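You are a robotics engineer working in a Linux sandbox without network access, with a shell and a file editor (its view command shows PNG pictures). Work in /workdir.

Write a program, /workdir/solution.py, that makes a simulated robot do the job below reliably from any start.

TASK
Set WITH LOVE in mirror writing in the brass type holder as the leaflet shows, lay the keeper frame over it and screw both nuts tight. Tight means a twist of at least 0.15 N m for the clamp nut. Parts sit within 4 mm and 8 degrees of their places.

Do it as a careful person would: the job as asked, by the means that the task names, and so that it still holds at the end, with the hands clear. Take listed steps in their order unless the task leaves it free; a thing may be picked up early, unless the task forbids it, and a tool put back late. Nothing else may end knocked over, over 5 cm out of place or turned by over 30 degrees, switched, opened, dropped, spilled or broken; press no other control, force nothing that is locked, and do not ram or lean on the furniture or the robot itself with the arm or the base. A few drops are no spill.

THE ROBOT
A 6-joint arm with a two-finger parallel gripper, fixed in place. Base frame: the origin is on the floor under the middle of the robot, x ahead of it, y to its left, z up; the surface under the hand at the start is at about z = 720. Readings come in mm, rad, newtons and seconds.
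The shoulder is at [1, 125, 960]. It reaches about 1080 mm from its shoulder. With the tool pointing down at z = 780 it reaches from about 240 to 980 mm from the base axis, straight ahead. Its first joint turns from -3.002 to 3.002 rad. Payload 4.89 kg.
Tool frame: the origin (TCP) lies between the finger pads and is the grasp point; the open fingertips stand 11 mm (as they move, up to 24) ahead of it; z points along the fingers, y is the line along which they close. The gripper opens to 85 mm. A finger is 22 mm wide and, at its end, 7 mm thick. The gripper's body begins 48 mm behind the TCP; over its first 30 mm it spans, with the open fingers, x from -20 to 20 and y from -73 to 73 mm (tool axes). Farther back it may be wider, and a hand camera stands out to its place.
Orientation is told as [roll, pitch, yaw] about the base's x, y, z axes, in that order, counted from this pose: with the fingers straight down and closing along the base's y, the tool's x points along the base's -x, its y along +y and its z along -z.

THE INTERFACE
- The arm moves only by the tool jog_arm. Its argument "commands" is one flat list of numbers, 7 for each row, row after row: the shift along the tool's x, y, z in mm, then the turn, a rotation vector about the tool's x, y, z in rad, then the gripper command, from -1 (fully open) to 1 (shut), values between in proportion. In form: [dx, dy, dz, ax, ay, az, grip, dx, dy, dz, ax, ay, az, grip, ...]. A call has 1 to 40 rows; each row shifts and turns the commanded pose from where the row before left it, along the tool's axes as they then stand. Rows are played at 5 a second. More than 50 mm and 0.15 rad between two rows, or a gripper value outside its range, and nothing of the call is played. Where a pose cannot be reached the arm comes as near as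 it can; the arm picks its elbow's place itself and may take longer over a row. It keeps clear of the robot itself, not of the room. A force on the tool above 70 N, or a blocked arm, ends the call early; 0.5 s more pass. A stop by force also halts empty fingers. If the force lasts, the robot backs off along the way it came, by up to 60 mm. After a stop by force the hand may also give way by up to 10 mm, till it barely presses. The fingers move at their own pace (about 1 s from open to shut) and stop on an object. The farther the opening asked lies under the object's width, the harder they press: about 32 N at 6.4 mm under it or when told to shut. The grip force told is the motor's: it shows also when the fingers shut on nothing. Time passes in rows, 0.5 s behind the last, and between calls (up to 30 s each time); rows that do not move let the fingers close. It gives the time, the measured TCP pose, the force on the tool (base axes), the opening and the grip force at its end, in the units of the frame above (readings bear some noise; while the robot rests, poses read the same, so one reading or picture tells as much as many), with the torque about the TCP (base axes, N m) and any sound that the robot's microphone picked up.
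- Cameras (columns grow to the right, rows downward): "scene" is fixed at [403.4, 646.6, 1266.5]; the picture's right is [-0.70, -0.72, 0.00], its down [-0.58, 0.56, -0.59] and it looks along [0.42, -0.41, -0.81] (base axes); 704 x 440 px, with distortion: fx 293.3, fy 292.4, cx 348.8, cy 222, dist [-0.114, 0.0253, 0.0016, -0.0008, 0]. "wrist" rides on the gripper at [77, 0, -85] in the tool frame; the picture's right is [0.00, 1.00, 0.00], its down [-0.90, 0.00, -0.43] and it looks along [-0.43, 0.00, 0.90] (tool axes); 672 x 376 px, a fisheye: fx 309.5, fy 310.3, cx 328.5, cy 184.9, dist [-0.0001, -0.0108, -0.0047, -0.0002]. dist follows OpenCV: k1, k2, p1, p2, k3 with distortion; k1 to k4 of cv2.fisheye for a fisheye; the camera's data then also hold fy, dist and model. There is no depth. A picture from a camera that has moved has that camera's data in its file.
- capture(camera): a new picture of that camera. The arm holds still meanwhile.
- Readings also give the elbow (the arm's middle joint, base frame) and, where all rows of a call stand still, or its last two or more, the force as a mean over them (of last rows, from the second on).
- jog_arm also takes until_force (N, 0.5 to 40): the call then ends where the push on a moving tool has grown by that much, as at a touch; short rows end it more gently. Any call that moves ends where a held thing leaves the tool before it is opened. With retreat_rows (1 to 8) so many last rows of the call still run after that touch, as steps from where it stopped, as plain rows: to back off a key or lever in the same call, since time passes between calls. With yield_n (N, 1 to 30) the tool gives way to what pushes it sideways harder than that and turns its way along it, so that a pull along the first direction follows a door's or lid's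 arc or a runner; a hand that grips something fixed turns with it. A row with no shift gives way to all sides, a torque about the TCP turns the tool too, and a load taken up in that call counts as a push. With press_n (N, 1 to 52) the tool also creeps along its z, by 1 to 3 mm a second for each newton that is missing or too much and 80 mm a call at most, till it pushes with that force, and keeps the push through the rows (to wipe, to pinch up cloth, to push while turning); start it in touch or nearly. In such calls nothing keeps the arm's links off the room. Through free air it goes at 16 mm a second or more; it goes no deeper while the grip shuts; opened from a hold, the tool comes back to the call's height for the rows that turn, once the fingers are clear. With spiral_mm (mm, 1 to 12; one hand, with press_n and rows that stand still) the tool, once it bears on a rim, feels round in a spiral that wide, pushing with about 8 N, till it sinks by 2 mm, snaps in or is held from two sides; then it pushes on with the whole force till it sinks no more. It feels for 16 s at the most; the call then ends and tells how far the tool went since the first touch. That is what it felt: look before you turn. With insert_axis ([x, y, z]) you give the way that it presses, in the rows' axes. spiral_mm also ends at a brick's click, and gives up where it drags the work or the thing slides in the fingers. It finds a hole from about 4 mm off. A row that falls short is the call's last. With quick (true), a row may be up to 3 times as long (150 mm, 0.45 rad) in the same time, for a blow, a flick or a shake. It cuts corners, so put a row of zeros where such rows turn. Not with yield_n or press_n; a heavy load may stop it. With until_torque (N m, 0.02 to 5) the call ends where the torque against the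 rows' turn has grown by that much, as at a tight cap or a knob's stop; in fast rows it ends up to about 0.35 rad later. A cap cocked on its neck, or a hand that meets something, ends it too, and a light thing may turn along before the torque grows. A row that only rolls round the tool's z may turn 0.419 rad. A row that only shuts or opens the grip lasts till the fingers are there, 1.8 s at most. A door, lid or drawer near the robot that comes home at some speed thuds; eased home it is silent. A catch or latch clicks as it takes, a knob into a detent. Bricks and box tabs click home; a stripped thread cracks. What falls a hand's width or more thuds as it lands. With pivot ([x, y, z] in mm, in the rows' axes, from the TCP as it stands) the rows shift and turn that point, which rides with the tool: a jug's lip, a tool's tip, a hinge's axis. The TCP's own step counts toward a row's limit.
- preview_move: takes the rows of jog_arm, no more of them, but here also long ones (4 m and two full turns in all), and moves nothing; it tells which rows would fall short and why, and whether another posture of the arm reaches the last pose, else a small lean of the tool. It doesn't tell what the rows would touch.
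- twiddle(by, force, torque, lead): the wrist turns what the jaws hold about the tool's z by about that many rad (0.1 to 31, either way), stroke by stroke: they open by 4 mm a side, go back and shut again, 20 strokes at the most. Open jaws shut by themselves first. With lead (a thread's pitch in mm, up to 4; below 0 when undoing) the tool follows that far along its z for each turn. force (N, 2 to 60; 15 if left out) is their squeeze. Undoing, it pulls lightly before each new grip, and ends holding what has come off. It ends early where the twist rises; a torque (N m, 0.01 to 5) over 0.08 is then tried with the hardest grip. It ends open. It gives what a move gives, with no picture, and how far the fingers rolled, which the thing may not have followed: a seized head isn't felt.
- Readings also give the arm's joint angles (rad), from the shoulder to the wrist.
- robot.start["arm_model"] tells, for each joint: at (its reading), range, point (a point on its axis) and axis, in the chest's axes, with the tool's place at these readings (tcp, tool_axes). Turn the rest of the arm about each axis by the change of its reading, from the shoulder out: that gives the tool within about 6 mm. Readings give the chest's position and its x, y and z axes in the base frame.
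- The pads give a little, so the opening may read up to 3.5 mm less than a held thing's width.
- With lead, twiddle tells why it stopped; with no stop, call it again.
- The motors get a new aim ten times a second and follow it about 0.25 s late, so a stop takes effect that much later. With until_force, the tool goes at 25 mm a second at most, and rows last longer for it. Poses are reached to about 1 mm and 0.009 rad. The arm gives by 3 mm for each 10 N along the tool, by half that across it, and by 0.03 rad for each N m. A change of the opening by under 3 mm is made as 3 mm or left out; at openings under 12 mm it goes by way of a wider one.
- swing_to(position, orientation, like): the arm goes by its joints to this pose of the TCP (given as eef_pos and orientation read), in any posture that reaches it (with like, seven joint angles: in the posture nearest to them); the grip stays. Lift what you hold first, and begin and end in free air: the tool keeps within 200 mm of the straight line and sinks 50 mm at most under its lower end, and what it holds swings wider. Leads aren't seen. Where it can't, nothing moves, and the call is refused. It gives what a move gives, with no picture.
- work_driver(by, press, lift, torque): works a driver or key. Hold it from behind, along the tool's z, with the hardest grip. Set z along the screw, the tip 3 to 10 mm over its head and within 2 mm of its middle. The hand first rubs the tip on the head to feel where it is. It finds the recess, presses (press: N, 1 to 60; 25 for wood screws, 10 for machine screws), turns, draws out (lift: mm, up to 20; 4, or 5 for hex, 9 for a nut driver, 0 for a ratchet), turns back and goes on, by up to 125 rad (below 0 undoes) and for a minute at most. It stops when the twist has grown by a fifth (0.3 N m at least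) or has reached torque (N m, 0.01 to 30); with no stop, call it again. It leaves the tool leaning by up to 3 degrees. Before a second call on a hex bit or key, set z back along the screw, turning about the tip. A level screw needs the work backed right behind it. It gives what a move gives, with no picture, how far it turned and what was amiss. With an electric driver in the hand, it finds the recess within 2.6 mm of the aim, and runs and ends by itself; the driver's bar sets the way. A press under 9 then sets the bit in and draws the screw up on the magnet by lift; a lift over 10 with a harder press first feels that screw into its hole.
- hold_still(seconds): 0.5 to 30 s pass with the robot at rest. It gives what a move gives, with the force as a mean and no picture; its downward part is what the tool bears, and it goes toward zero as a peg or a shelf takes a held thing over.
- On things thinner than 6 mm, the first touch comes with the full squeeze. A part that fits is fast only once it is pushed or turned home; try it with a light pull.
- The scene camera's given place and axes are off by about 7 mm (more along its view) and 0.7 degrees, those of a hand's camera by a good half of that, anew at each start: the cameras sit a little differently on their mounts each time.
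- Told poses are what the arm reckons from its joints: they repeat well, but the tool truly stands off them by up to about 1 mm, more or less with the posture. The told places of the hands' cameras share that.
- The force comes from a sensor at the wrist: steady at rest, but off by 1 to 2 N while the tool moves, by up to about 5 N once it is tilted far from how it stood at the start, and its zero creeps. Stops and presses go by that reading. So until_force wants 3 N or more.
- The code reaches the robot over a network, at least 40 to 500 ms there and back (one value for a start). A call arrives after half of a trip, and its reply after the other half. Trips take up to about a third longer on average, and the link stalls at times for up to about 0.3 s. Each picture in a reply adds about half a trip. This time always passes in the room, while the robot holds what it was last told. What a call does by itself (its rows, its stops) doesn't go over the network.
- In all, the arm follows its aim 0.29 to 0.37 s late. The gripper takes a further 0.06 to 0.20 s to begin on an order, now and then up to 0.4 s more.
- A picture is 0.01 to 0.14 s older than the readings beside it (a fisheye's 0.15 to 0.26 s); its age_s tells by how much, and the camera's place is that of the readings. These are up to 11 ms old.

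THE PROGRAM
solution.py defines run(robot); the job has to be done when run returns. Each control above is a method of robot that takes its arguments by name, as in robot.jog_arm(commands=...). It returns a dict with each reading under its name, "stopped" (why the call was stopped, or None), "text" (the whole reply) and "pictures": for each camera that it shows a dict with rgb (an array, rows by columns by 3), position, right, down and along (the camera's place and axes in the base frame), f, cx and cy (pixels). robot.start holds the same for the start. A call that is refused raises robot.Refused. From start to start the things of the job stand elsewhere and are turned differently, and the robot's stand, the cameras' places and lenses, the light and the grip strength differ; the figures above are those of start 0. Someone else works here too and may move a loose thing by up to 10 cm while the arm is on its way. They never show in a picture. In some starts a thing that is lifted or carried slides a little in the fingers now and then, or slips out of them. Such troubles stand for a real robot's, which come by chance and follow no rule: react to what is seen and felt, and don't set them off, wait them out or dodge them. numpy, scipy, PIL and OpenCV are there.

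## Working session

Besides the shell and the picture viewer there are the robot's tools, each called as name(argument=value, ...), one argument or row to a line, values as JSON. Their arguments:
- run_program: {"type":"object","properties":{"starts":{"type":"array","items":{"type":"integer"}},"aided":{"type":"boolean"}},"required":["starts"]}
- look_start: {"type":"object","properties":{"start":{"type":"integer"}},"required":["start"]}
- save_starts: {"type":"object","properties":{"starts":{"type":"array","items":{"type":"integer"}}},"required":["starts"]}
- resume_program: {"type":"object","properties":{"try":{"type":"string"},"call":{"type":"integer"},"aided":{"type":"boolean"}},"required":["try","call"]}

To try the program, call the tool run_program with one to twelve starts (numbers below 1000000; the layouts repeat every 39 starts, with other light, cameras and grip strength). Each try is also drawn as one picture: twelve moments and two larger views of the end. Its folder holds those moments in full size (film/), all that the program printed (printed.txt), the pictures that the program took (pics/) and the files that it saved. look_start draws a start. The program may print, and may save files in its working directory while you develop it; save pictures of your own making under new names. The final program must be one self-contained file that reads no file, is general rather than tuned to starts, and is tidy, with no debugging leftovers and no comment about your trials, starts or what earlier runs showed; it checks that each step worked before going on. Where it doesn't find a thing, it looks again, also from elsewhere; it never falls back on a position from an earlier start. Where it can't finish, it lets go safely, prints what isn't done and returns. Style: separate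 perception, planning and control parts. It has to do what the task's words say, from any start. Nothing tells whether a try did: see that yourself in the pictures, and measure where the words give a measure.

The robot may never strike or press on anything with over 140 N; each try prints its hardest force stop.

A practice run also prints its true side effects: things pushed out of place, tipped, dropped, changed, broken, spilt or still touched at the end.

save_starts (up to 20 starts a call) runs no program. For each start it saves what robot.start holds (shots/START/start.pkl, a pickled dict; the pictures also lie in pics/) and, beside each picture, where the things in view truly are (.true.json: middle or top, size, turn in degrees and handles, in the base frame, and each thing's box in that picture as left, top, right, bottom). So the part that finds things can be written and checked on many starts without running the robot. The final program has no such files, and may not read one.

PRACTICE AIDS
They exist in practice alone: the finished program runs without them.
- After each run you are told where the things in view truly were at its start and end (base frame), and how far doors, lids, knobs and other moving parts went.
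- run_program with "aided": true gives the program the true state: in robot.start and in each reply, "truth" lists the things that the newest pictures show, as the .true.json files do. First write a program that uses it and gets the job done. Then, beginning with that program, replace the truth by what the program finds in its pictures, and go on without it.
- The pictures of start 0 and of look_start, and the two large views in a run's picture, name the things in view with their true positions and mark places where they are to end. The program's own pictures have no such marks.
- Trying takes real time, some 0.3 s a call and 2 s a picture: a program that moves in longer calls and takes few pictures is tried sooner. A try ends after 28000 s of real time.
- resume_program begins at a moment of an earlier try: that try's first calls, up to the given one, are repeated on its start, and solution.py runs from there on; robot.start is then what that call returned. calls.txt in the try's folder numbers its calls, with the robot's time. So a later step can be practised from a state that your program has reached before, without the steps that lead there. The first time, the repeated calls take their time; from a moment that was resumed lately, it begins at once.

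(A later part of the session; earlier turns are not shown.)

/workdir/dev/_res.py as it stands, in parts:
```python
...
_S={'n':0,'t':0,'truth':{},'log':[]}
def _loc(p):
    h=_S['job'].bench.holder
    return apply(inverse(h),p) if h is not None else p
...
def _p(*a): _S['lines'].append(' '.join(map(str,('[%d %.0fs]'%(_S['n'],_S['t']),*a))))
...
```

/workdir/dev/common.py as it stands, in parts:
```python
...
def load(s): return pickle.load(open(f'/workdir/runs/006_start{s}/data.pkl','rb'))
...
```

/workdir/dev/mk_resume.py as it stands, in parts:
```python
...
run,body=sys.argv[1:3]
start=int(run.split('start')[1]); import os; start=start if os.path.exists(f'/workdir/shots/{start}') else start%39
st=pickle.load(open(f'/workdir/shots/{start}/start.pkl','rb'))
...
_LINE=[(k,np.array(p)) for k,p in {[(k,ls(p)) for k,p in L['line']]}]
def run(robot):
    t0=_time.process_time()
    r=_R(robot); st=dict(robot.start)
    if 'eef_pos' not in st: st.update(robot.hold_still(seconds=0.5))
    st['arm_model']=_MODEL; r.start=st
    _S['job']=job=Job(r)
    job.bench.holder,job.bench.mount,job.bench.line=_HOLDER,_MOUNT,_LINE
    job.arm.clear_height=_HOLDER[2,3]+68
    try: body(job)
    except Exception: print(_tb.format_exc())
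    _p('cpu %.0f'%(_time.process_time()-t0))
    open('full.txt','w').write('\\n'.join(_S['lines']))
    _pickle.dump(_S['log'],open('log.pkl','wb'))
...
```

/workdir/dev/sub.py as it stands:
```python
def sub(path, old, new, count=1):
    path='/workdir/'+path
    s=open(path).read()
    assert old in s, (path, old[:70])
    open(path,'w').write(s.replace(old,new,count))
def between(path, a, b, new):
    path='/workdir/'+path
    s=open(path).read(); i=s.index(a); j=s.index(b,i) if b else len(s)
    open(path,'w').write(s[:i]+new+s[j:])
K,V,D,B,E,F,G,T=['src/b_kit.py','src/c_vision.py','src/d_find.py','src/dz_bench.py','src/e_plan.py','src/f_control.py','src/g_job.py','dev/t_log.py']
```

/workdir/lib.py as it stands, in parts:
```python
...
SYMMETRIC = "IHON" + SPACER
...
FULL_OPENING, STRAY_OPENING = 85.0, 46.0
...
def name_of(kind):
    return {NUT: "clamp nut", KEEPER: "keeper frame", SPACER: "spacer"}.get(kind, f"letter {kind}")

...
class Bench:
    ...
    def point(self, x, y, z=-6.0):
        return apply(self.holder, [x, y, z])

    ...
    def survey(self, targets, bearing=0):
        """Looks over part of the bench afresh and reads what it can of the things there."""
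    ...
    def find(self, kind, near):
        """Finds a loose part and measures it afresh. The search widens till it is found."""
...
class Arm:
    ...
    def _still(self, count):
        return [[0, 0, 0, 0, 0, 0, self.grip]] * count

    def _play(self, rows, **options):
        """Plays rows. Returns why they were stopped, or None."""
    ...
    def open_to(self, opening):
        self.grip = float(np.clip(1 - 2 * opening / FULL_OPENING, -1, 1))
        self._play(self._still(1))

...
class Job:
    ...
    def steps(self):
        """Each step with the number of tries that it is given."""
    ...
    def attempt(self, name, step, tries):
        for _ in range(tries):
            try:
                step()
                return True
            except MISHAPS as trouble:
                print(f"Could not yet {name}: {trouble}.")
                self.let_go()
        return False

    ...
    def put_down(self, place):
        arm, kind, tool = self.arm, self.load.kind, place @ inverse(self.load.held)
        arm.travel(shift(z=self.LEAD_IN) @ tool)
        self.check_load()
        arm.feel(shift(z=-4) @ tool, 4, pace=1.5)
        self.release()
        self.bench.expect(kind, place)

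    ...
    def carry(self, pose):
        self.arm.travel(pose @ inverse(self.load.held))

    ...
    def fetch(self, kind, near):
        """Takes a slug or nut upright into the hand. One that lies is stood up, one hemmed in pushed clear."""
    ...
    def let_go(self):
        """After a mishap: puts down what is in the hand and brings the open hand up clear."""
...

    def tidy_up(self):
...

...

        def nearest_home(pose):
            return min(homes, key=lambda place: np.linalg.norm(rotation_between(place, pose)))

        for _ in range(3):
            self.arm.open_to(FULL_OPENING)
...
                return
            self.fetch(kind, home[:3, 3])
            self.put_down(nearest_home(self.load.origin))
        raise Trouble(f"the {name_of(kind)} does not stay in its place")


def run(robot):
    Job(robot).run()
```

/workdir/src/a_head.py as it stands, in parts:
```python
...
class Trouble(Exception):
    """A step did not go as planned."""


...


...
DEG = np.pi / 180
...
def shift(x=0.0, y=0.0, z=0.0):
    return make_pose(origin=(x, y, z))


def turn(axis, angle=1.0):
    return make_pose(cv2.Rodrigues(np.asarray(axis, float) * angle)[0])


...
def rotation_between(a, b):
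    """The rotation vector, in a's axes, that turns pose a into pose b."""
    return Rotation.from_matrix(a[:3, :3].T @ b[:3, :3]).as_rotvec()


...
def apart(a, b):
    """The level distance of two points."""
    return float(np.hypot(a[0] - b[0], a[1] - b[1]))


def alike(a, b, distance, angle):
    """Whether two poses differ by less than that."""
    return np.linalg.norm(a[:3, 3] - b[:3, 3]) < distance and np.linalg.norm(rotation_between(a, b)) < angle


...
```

resume_program(
  try="030_start44",
  call=940,
  aided=true,
)

```text
start 44: the program ran to its end; ended at 1968 s after 82 calls; force stops 0; side effects: none; picture: runs/035_start44/film.png
truly, at the start (base frame, mm): letter w slug middle [701.0, 449.0, 741.0], turned 148.0 degrees; letter i slug middle [702.0, 310.0, 732.0], turned -36.0 degrees; letter t slug middle [732.0, 418.0, 741.0], turned -97.0 degrees; letter h slug middle [525.0, 725.0, 741.0], turned -69.0 degrees; spacer slug middle [824.0, 322.0, 738.0], turned -89.0 degrees; letter l slug middle [583.0, 474.0, 741.0], turned 96.0 degrees; letter o slug middle [532.0, 542.0, 741.0], turned -16.0 degrees; letter v slug middle [817.0, 417.0, 741.0], turned -132.0 degrees; letter e slug middle [655.0, 510.0, 741.0], turned 110.0 degrees; keeper frame middle [817.0, 605.0, 742.0], turned -45.0 degrees; clamp nut middle [654.0, 711.0, 749.0], turned -45.0 degrees; clamp nut middle [923.0, 442.0, 749.0], turned -45.0 degrees; letter k slug middle [544.0, 615.0, 741.0], turned -45.0 degrees
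truly, at the end (base frame, mm): letter w slug middle [777.0, 488.0, 749.0], turned -45.0 degrees; letter i slug middle [766.0, 500.0, 749.0], turned -45.0 degrees; letter t slug middle [758.0, 508.0, 749.0], turned -45.0 degrees; letter h slug middle [747.0, 519.0, 749.0], turned -45.0 degrees; letter l slug middle [732.0, 534.0, 749.0], turned -45.0 degrees; letter o slug middle [721.0, 545.0, 749.0], turned 135.0 degrees; letter v slug middle [709.0, 557.0, 749.0], turned -45.0 degrees; letter e slug middle [699.0, 567.0, 749.0], turned -45.0 degrees; keeper frame middle [739.0, 527.0, 746.0], turned -45.0 degrees; clamp nut middle [679.0, 588.0, 756.0], turned 126.0 degrees; clamp nut middle [800.0, 465.0, 756.0], turned -136.0 degrees; letter n slug middle [626.0, 626.0, 741.0], turned -45.0 degrees; type holder middle [739.0, 527.0, 745.0], turned -45.0 degrees; type kit board middle [746.0, 534.0, 733.0], turned -45.0 degrees; letter k slug middle [545.0, 615.0, 741.0], turned -45.0 degrees; foil type leaflet middle [935.0, 723.0, 853.0], turned -45.0 degrees
```

```bash
cd /workdir; cat $(ls -d runs/03[5-9]_start44 | tail -1)/full.txt
```

```text
[5 1896s]     feel False [85.5 -0.7 36.2] left 0.8 w 28.4
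[11 1902s] 1 start [(-136.0, 756.0)] 20.8
[14 1904s]   roll 2.3 deg torque 0.080 [(-136.0, 756.0)]
[17 1906s]   roll 4.6 deg torque 0.070 [(-136.0, 756.0)]
[20 1908s]   roll 6.9 deg torque 0.050 [(-136.0, 756.0)]
[23 1910s]   roll 9.2 deg torque 0.010 [(-136.0, 756.0)]
[26 1913s]   roll 11.5 deg torque 0.100 [(-136.0, 756.0)]
[29 1915s]   roll 13.8 deg torque 0.150 [(-136.0, 756.0)]
[32 1917s]   roll 16.0 deg torque 0.210 [(-136.0, 756.0)]
[35 1919s]   roll 18.3 deg torque 0.240 [(-136.0, 756.0)]
[38 1921s]   roll 20.6 deg torque 0.210 [(-136.0, 756.0)]
[46 1937s]     feel False [-86.2   0.3  36.8] left 0.8 w 27.6
[52 1942s] -1 start [(127.0, 756.0)] 21.0
[55 1945s]   roll 2.3 deg torque 0.130 [(127.0, 756.0)]
[58 1947s]   roll 4.6 deg torque 0.220 [(127.0, 756.0)]
[61 1949s]   roll 6.9 deg torque 0.280 [(127.0, 756.0)]
[64 1951s]   roll 9.2 deg torque 0.250 [(126.0, 756.0)]
[67 1953s]   roll 11.5 deg torque 0.230 [(126.0, 756.0)]
[70 1955s]   roll 13.8 deg torque 0.230 [(126.0, 756.0)]
[73 1957s]   roll 16.0 deg torque 0.200 [(126.0, 756.0)]
[76 1960s]   roll 18.3 deg torque 0.190 [(126.0, 756.0)]
[79 1962s]   roll 20.6 deg torque 0.170 [(126.0, 756.0)]
[82 1968s] cpu 1
```

```bash
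cd /workdir/dev; cat > _e.py <<'EOF'
from sub import *
between(G,'    def tidy_up(self):','def run(robot):','''    def tidy_up(self):
        """If a part has fallen, sees to the spare letters that it may have hit."""
        if self.dropped:
            for kind, home in self.bench.spares.items():
                self.restore(kind, home)

    def restore(self, kind, home):
        """Puts a toppled or turned letter back. One that stands upright far off was put there, and is left."""
        homes = [home, home @ turn(Z, np.pi)] if kind in SYMMETRIC else [home]

        def nearest_home(pose):
            return min(homes, key=lambda place: np.linalg.norm(rotation_between(place, pose)))

        for _ in range(3):
            self.arm.open_to(FULL_OPENING)
            reading = self.bench.find(kind, home[:3, 3]).reading
            far_off = apart(reading.middle, home[:3, 3]) > 47
            if reading.face_up and far_off or alike(reading.pose, nearest_home(reading.pose), 47, 18 * DEG):
                return
            self.fetch(kind, home[:3, 3])
            self.put_down(nearest_home(self.load.origin))
        raise Trouble(f"the {name_of(kind)} does not stay in its place")


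''')
sub('src/a_head.py','''    """A step did not go as planned."""
''','''    """A step did not go as planned."""


MISHAPS = (Trouble, ArithmeticError, LookupError, ValueError, cv2.error)    # a useless picture may upset a fit
''')
s=open('/workdir/'+G).read(); s=s.replace('except Trouble as trouble','except MISHAPS as trouble'); open('/workdir/'+G,'w').write(s)
EOF
python3 _e.py; cat > _b.py <<'EOF'
def body(job):
    b=job.bench; arm=job.arm
    b.keeper=b.holder.copy(); b.nuts={s:b.holder@shift(s*86,0,5) for s in (-1,1)}
    arm.open_to(85)
    b.survey([b.point(-180,-50)])
    _p(list(b.spares))
    job.fetch('K',b.point(-200,-75))
    job.carry(b.holder@shift(-153,-22,25)@turn(X,-0.5)@turn(Z,0.5))
    arm.grip=0.1; arm._play(arm._still(4)); arm.open_to(0)
    job.robot.capture(camera='scene'); job.robot.capture(camera='wrist')
    _p([(t['name'],_loc(np.array(t['centre'])),t['tilt'],t['yaw']) for t in _S['truth'].values() if t['name'] in ('letter k slug','letter n slug')])
    job.let_go()
    job.steps=lambda st=job.steps()[-1:]:st
    job.run()
EOF
python3 mk_resume.py 033_start59 _b.py
```

```text
(no output)
```

resume_program(
  try="033_start59",
  call=830,
  aided=true,
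)

```text
start 59: the program ran to its end; ended at 1651 s after 140 calls; force stops 0; side effects: none; picture: runs/036_start59/film.png
truly, at the start (base frame, mm): letter w slug middle [754.0, 231.0, 741.0], turned 9.0 degrees; letter i slug middle [688.0, 203.0, 741.0], turned 78.0 degrees; letter t slug middle [581.0, 325.0, 741.0], turned -50.0 degrees; letter h slug middle [502.0, 454.0, 741.0], turned 22.0 degrees; spacer slug middle [467.0, 349.0, 728.0], turned 151.0 degrees; letter l slug middle [477.0, 396.0, 741.0], turned 127.0 degrees; letter o slug middle [344.0, 569.0, 741.0], turned -9.0 degrees; letter v slug middle [508.0, 336.0, 741.0], turned 108.0 degrees; letter e slug middle [735.0, 296.0, 741.0], turned 105.0 degrees; keeper frame middle [675.0, 534.0, 742.0], turned -45.0 degrees; clamp nut middle [513.0, 640.0, 749.0], turned -45.0 degrees; clamp nut middle [781.0, 371.0, 749.0], turned -45.0 degrees; letter k slug middle [403.0, 544.0, 741.0], turned -45.0 degrees; letter n slug middle [484.0, 555.0, 741.0], turned -45.0 degrees; type holder middle [598.0, 456.0, 745.0], turned -45.0 degrees; type kit board middle [605.0, 463.0, 733.0], turned -45.0 degrees
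truly, at the end (base frame, mm): letter w slug middle [636.0, 418.0, 749.0], turned -45.0 degrees; letter i slug middle [625.0, 429.0, 749.0], turned 135.0 degrees; letter t slug middle [617.0, 437.0, 749.0], turned -45.0 degrees; letter h slug middle [606.0, 449.0, 749.0], turned 135.0 degrees; spacer slug middle [598.0, 457.0, 746.0], turned -45.0 degrees; letter l slug middle [591.0, 464.0, 749.0], turned -45.0 degrees; letter o slug middle [580.0, 474.0, 749.0], turned 135.0 degrees; letter v slug middle [568.0, 486.0, 749.0], turned -45.0 degrees; letter e slug middle [558.0, 497.0, 749.0], turned -45.0 degrees; keeper frame middle [599.0, 456.0, 746.0], turned -45.0 degrees; clamp nut middle [537.0, 517.0, 756.0], turned 85.0 degrees; clamp nut middle [659.0, 395.0, 756.0], turned 85.0 degrees; letter n slug middle [485.0, 555.0, 741.0], turned -45.0 degrees; letter k slug middle [404.0, 545.0, 741.0], turned -46.0 degrees; type holder middle [598.0, 456.0, 745.0], turned -45.0 degrees; type kit board middle [605.0, 463.0, 733.0], turned -45.0 degrees
Done.
```

```bash
cd /workdir; cut -c1-220 $(ls -d runs/03[5-9]_start59 | tail -1)/full.txt
```

```text
[4 1382s]   survey K(-200,-75)0.64 | N(-150,-10)0.61 | ?(-190,68)
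[4 1382s] ['K', 'N']
[13 1402s]   examine [-190.6   71.3] none
[17 1412s]   examine [-201.1  -75.6] 'K' at [-201.1  -75.6   -1.8] yaw -0 T0 q0.69 s0.81 l0.36
[18 1412s]   take 'K' lean 0 open 32 span 20.0
[23 1421s]     feel False [-204.7  -75.9   18.8] left 0.5 w 31.9
[25 1424s]   took w 19.9 F 32
[30 1431s] [('letter n slug', array([-150.1,  -10.8,   -2.5]), 0, -45.0), ('letter k slug', array([-163.5,  -96.4,   -6.5]), 90, -7.0)]
[38 1442s]   survey N(-150,-10)0.61 | ?(-163,-94) | ?(-190,71)
[50 1462s]   examine [-163.7  -95.6] 'K' at [-163.7  -95.6   -5.9] yaw 107 T90 q0.59 s0.59 l0.03
[58 1485s]   examine [-190.4   71.2] none
[70 1508s]   examine [-163.9  -95.5] 'K' at [-163.9  -95.5   -6.1] yaw 62 T90 q0.60 s0.62 l0.04
[83 1532s]   examine [-163.8  -95.4] 'K' at [-163.8  -95.4   -6. ] yaw 68 T90 q0.61 s0.61 l0.05
[85 1532s]   take 'K' lean 54 open 32.0 span 20.0
[92 1549s]     feel False [-158.7  -79.9   15.6] left 0.8 w 31.9
[94 1552s]   took w 19.9 F 32
[94 1552s]   put [-160. -100.  -13.] T0
[96 1564s]     feel True [-171.2  -80.6   14.9] left 4.4 w 19.9
[105 1577s]   examine [-160.1  -99.7] 'K' at [-160.1  -99.7   -1.4] yaw 120 T0 q0.70 s0.82 l0.38
[111 1586s]   examine [-160.   -99.6] 'K' at [-160.   -99.6   -2.1] yaw 119 T0 q0.73 s0.84 l0.38
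[112 1586s]   take 'K' lean 0 open 32 span 20.0
[117 1600s]     feel False [-157.8 -103.5   18.6] left 0.5 w 32.4
[119 1603s]   took w 19.9 F 32
[119 1603s]   put [-200.2  -75.4  -13. ] T0
[121 1615s]     feel True [-204.8  -75.7   18.8] left 3.8 w 19.9
[128 1629s]   examine [-200.6  -75.3] 'K' at [-200.6  -75.3   -1.8] yaw -1 T0 q0.69 s0.82 l0.37
[132 1637s]   examine [-200.4  -75.3] 'K' at [-200.4  -75.3   -2. ] yaw -1 T0 q0.69 s0.83 l0.37
[137 1646s]   examine [-150.9  -10.6] 'N' at [-150.9  -10.6   -2.1] yaw -0 T0 q0.72 s0.74 l0.47
[140 1651s] >>> Done.
[140 1651s] cpu 31
```

```bash
cd /workdir && ls && wc -l src/*.py && cat build.py && cat dev/t_log.py && cat dev/rep.py
```

```text
build.py
dev
lib.py
pics
runs
shots
solution.py
src
start0
tab.py
v.png
v2.png
v3.png
v4.png
   187 src/a_head.py
   269 src/b_kit.py
   240 src/c_vision.py
   273 src/d_find.py
   282 src/dz_bench.py
   291 src/e_plan.py
   125 src/f_control.py
   423 src/g_job.py
  2090 total
import glob,sys
parts=sorted(glob.glob('/workdir/src/*.py'))
src=''.join(open(p).read() for p in parts).rstrip()+'\n'
open('/workdir/lib.py','w').write(src)
if len(sys.argv)>1:
    extra='' if sys.argv[1]=='-' else '\n\n'+open(sys.argv[1]).read()
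    open('/workdir/solution.py','w').write(src+extra)
# ---- dev logging
import time as _time, pickle as _pickle, traceback as _tb
np.set_printoptions(precision=1,suppress=True,linewidth=200)
_S={'n':0,'t':0,'truth':{},'log':[]}
def _loc(p):
    h=_S['job'].bench.holder
    return apply(inverse(h),p) if h is not None else p
def _wrap(cls,name,after=None,before=None):
    f=getattr(cls,name)
    def g(self,*a,**k):
        if before: before(self,*a,**k)
        r=f(self,*a,**k)
        if after: after(self,r,*a,**k)
        return r
    setattr(cls,name,g)
def _rd(r):
    return 'none' if r is None else '%r at %s yaw %.0f T%.0f q%.2f s%.2f l%.2f'%(r.kind,_loc(r.middle),heading((inverse(_S['job'].bench.holder)@r.pose)[:3,0])/DEG,tilt_of(r.pose)/DEG,r.quality,r.support,r.lead)
_S['lines']=[]
def _p(*a): _S['lines'].append(' '.join(map(str,('[%d %.0fs]'%(_S['n'],_S['t']),*a))))
_print=print
def print(*a): _p('>>>',*a); _print(*a)
_wrap(Bench,'examine',lambda s,r,t:_p('  examine',_loc(t.spot)[:2],_rd(t.reading)))
_wrap(Bench,'survey',lambda s,r,*a,**k:_p('  survey',' | '.join('%s(%.0f,%.0f)%s'%(t.reading.kind if t.reading else '?',*_loc(t.spot)[:2],'' if not t.reading else '%.2f'%t.reading.quality) for t in s.things)))
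_wrap(Bench,'find_holder',lambda s,r,*a:_p('holder rough',s.holder[:3,3],'%.1f'%(heading(s.holder[:3,0])/DEG)))
_wrap(Bench,'pin_height',lambda s,r,*a:_p('holder',s.holder[:3,3],'%.2f'%(heading(s.holder[:3,0])/DEG),'mount',s.mount[:3,3],1000*rotation_between(np.eye(4),s.mount)),lambda s,v,h:_p('seen z %.1f felt %.1f'%(s.holder[2,3],h)))
_wrap(Bench,'find_keeper',lambda s,r:_p('keeper',_loc(r[:3,3]),'%.1f'%(heading((inverse(s.holder)@r)[:3,0])/DEG)))
_wrap(Arm,'feel',lambda s,r,g,*a,**k:_p('    feel',r,_loc(s.pose[:3,3]),'left %.1f'%np.linalg.norm(s.pose[:3,3]-g[:3,3]),'w %.1f'%s.opening))
_wrap(Job,'take',lambda s,r,*a:_p('  took w %.1f F %.0f'%(s.arm.opening,s.arm.squeeze)),lambda s,k,p,g:_p('  take',repr(k),'lean %.0f'%(180-tilt_of(p@g.tool)/DEG),'open',g.opening,'span',g.span))
_wrap(Job,'put_down',None,lambda s,p:_p('  put',_loc(p[:3,3]),'T%.0f'%(tilt_of(p)/DEG)))
def _tr(view,kind,exp):
    c=shape_of(kind).middle(view.tool@exp)
    T=[t for t in _S.get('all',[]) if np.linalg.norm(np.array(t['centre'])-c)<16 and 'holder' not in t['name']]
    return ['TRUE',(np.array(T[0]['centre'])-c)@view.tool[:3,:3],T[0]['tilt']] if T else ''
_fh=fit_held
def fit_held(view,shape,exp):
    r=_fh(view,shape,exp); _p('    held d',r[0][:3,3]-exp[:3,3],'rot',rotation_between(exp,r[0])/DEG,'sup %.2f'%r[1],_tr(view,shape,exp)); _note('held',view,exp=exp,fit=r[0],kind=_S['job'].load.kind); return r
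def _note(tag,view,**k):
    b=_S['job'].bench
    _S['log'].append(dict(tag=tag,n=_S['n'],pic=dict(view.lens,rgb=view.rgb.astype(np.uint8)),mount=b.mount,holder=b.holder,opening=_S['job'].arm.opening,line=list(b.line),truth=dict(_S['truth']),**k))
_fs=fit_seated
def fit_seated(view,kind,exp,bl):
    r=_fs(view,kind,exp,bl); _p('    seated',repr(kind),(inverse(exp)@r.pose)[:2,3],'q%.2f s%.2f'%(r.quality,r.support)); _note('line',view); return r
_fk=fit_keeper
def fit_keeper(*a):
    r=_fk(*a); _p('    keeperfit',*(['none'] if r is None else [_loc(r[:3,3]),'T%.1f'%(tilt_of(r)/DEG)])); return r
_nc=newcomers
def newcomers(*a):
    r=_nc(*a); _p('  newcomers',[_loc(x) for x in r]); return r
_wrap(Job,'lift_off',None,lambda s,t:_p('  lift_off',_loc(t[:3,3]),'%.0f'%(heading((inverse(s.bench.holder)@t)[:3,1])/DEG)))
_wrap(Job,'final_twist',lambda s,r:_p('  twist %.3f, F %.0f'%(r,s.arm.squeeze),_loc(s.arm.pose[:3,3])))
_wrap(Job,'drag_flat',lambda s,r,a,b:_p('  dragged to',_loc(s.bench.keeper[:3,3])))
_wrap(Job,'push_clear',lambda s,r,a,b:_p('  pushed',_loc(a[:3,3]),_loc(b[:3,3])))
_br=best_reading
def best_reading(rs):
    _S['last']=r=_br(rs); return r
_wrap(Bench,'nut_height',lambda s,r,side:_p('  stud',side,r,_rd(_S['last'])))
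class _R:
    def __init__(s,r): s.r=r; s.start=r.start; s.Refused=r.Refused
    def __getattr__(s,n):
        f=getattr(s.r,n)
        def g(**k):
            o=f(**k); _S['n']+=1; _S['t']=o.get('t',_S['t'])
            if 'short' in o['text'] or 'near as' in o['text']: _p('PREVIEW' if n=='preview_move' else 'TEXT',' | '.join(l for l in o['text'].splitlines() if 'short' in l or 'near as' in l)[:200])
            _S['text']=o['text']
            if o.get('stopped') and 'until_force' not in k and 'until_torque' not in k: _p('STOP',o['stopped'])
            for line in o['text'].splitlines():
                if 'sound' in line.lower(): _p('SOUND',line)
            t=o.get('truth')
            if t:
                _S['all']=(t['things'] if isinstance(t,dict) else t)
                for x in (t['things'] if isinstance(t,dict) else t): _S['truth'][x['name']]=x
            return o
        return g
def run(robot):
    t0=_time.process_time()
    _S['job']=job=Job(_R(robot))
    try: job.run()
    except Exception: print(_tb.format_exc())
    _p('cpu %.0f'%(_time.process_time()-t0))
    open('full.txt','w').write('\n'.join(_S['lines']))
    _pickle.dump(_S['log'],open('log.pkl','wb'))
import sys,glob,re
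for pat in sys.argv[1:]:
  for d in sorted(glob.glob(f'/workdir/runs/{pat}*')):
    try: L=open(d+'/full.txt').read().splitlines()
    except OSError: print(d,'no log'); continue
    print('==',d.split('/')[-1],L[-1])
    feels=0
    for i,l in enumerate(L):
        if any(k in l for k in ('>>>','twist','pushed','TEXT','SOUND','seen z')) or ('take' in l and 'lean 0' not in l and 'keeper' not in l): print('  ',l[:170].replace('a move was cut short (stopped in row','(row').replace('; the commanded pose is now the measured one',''))
```

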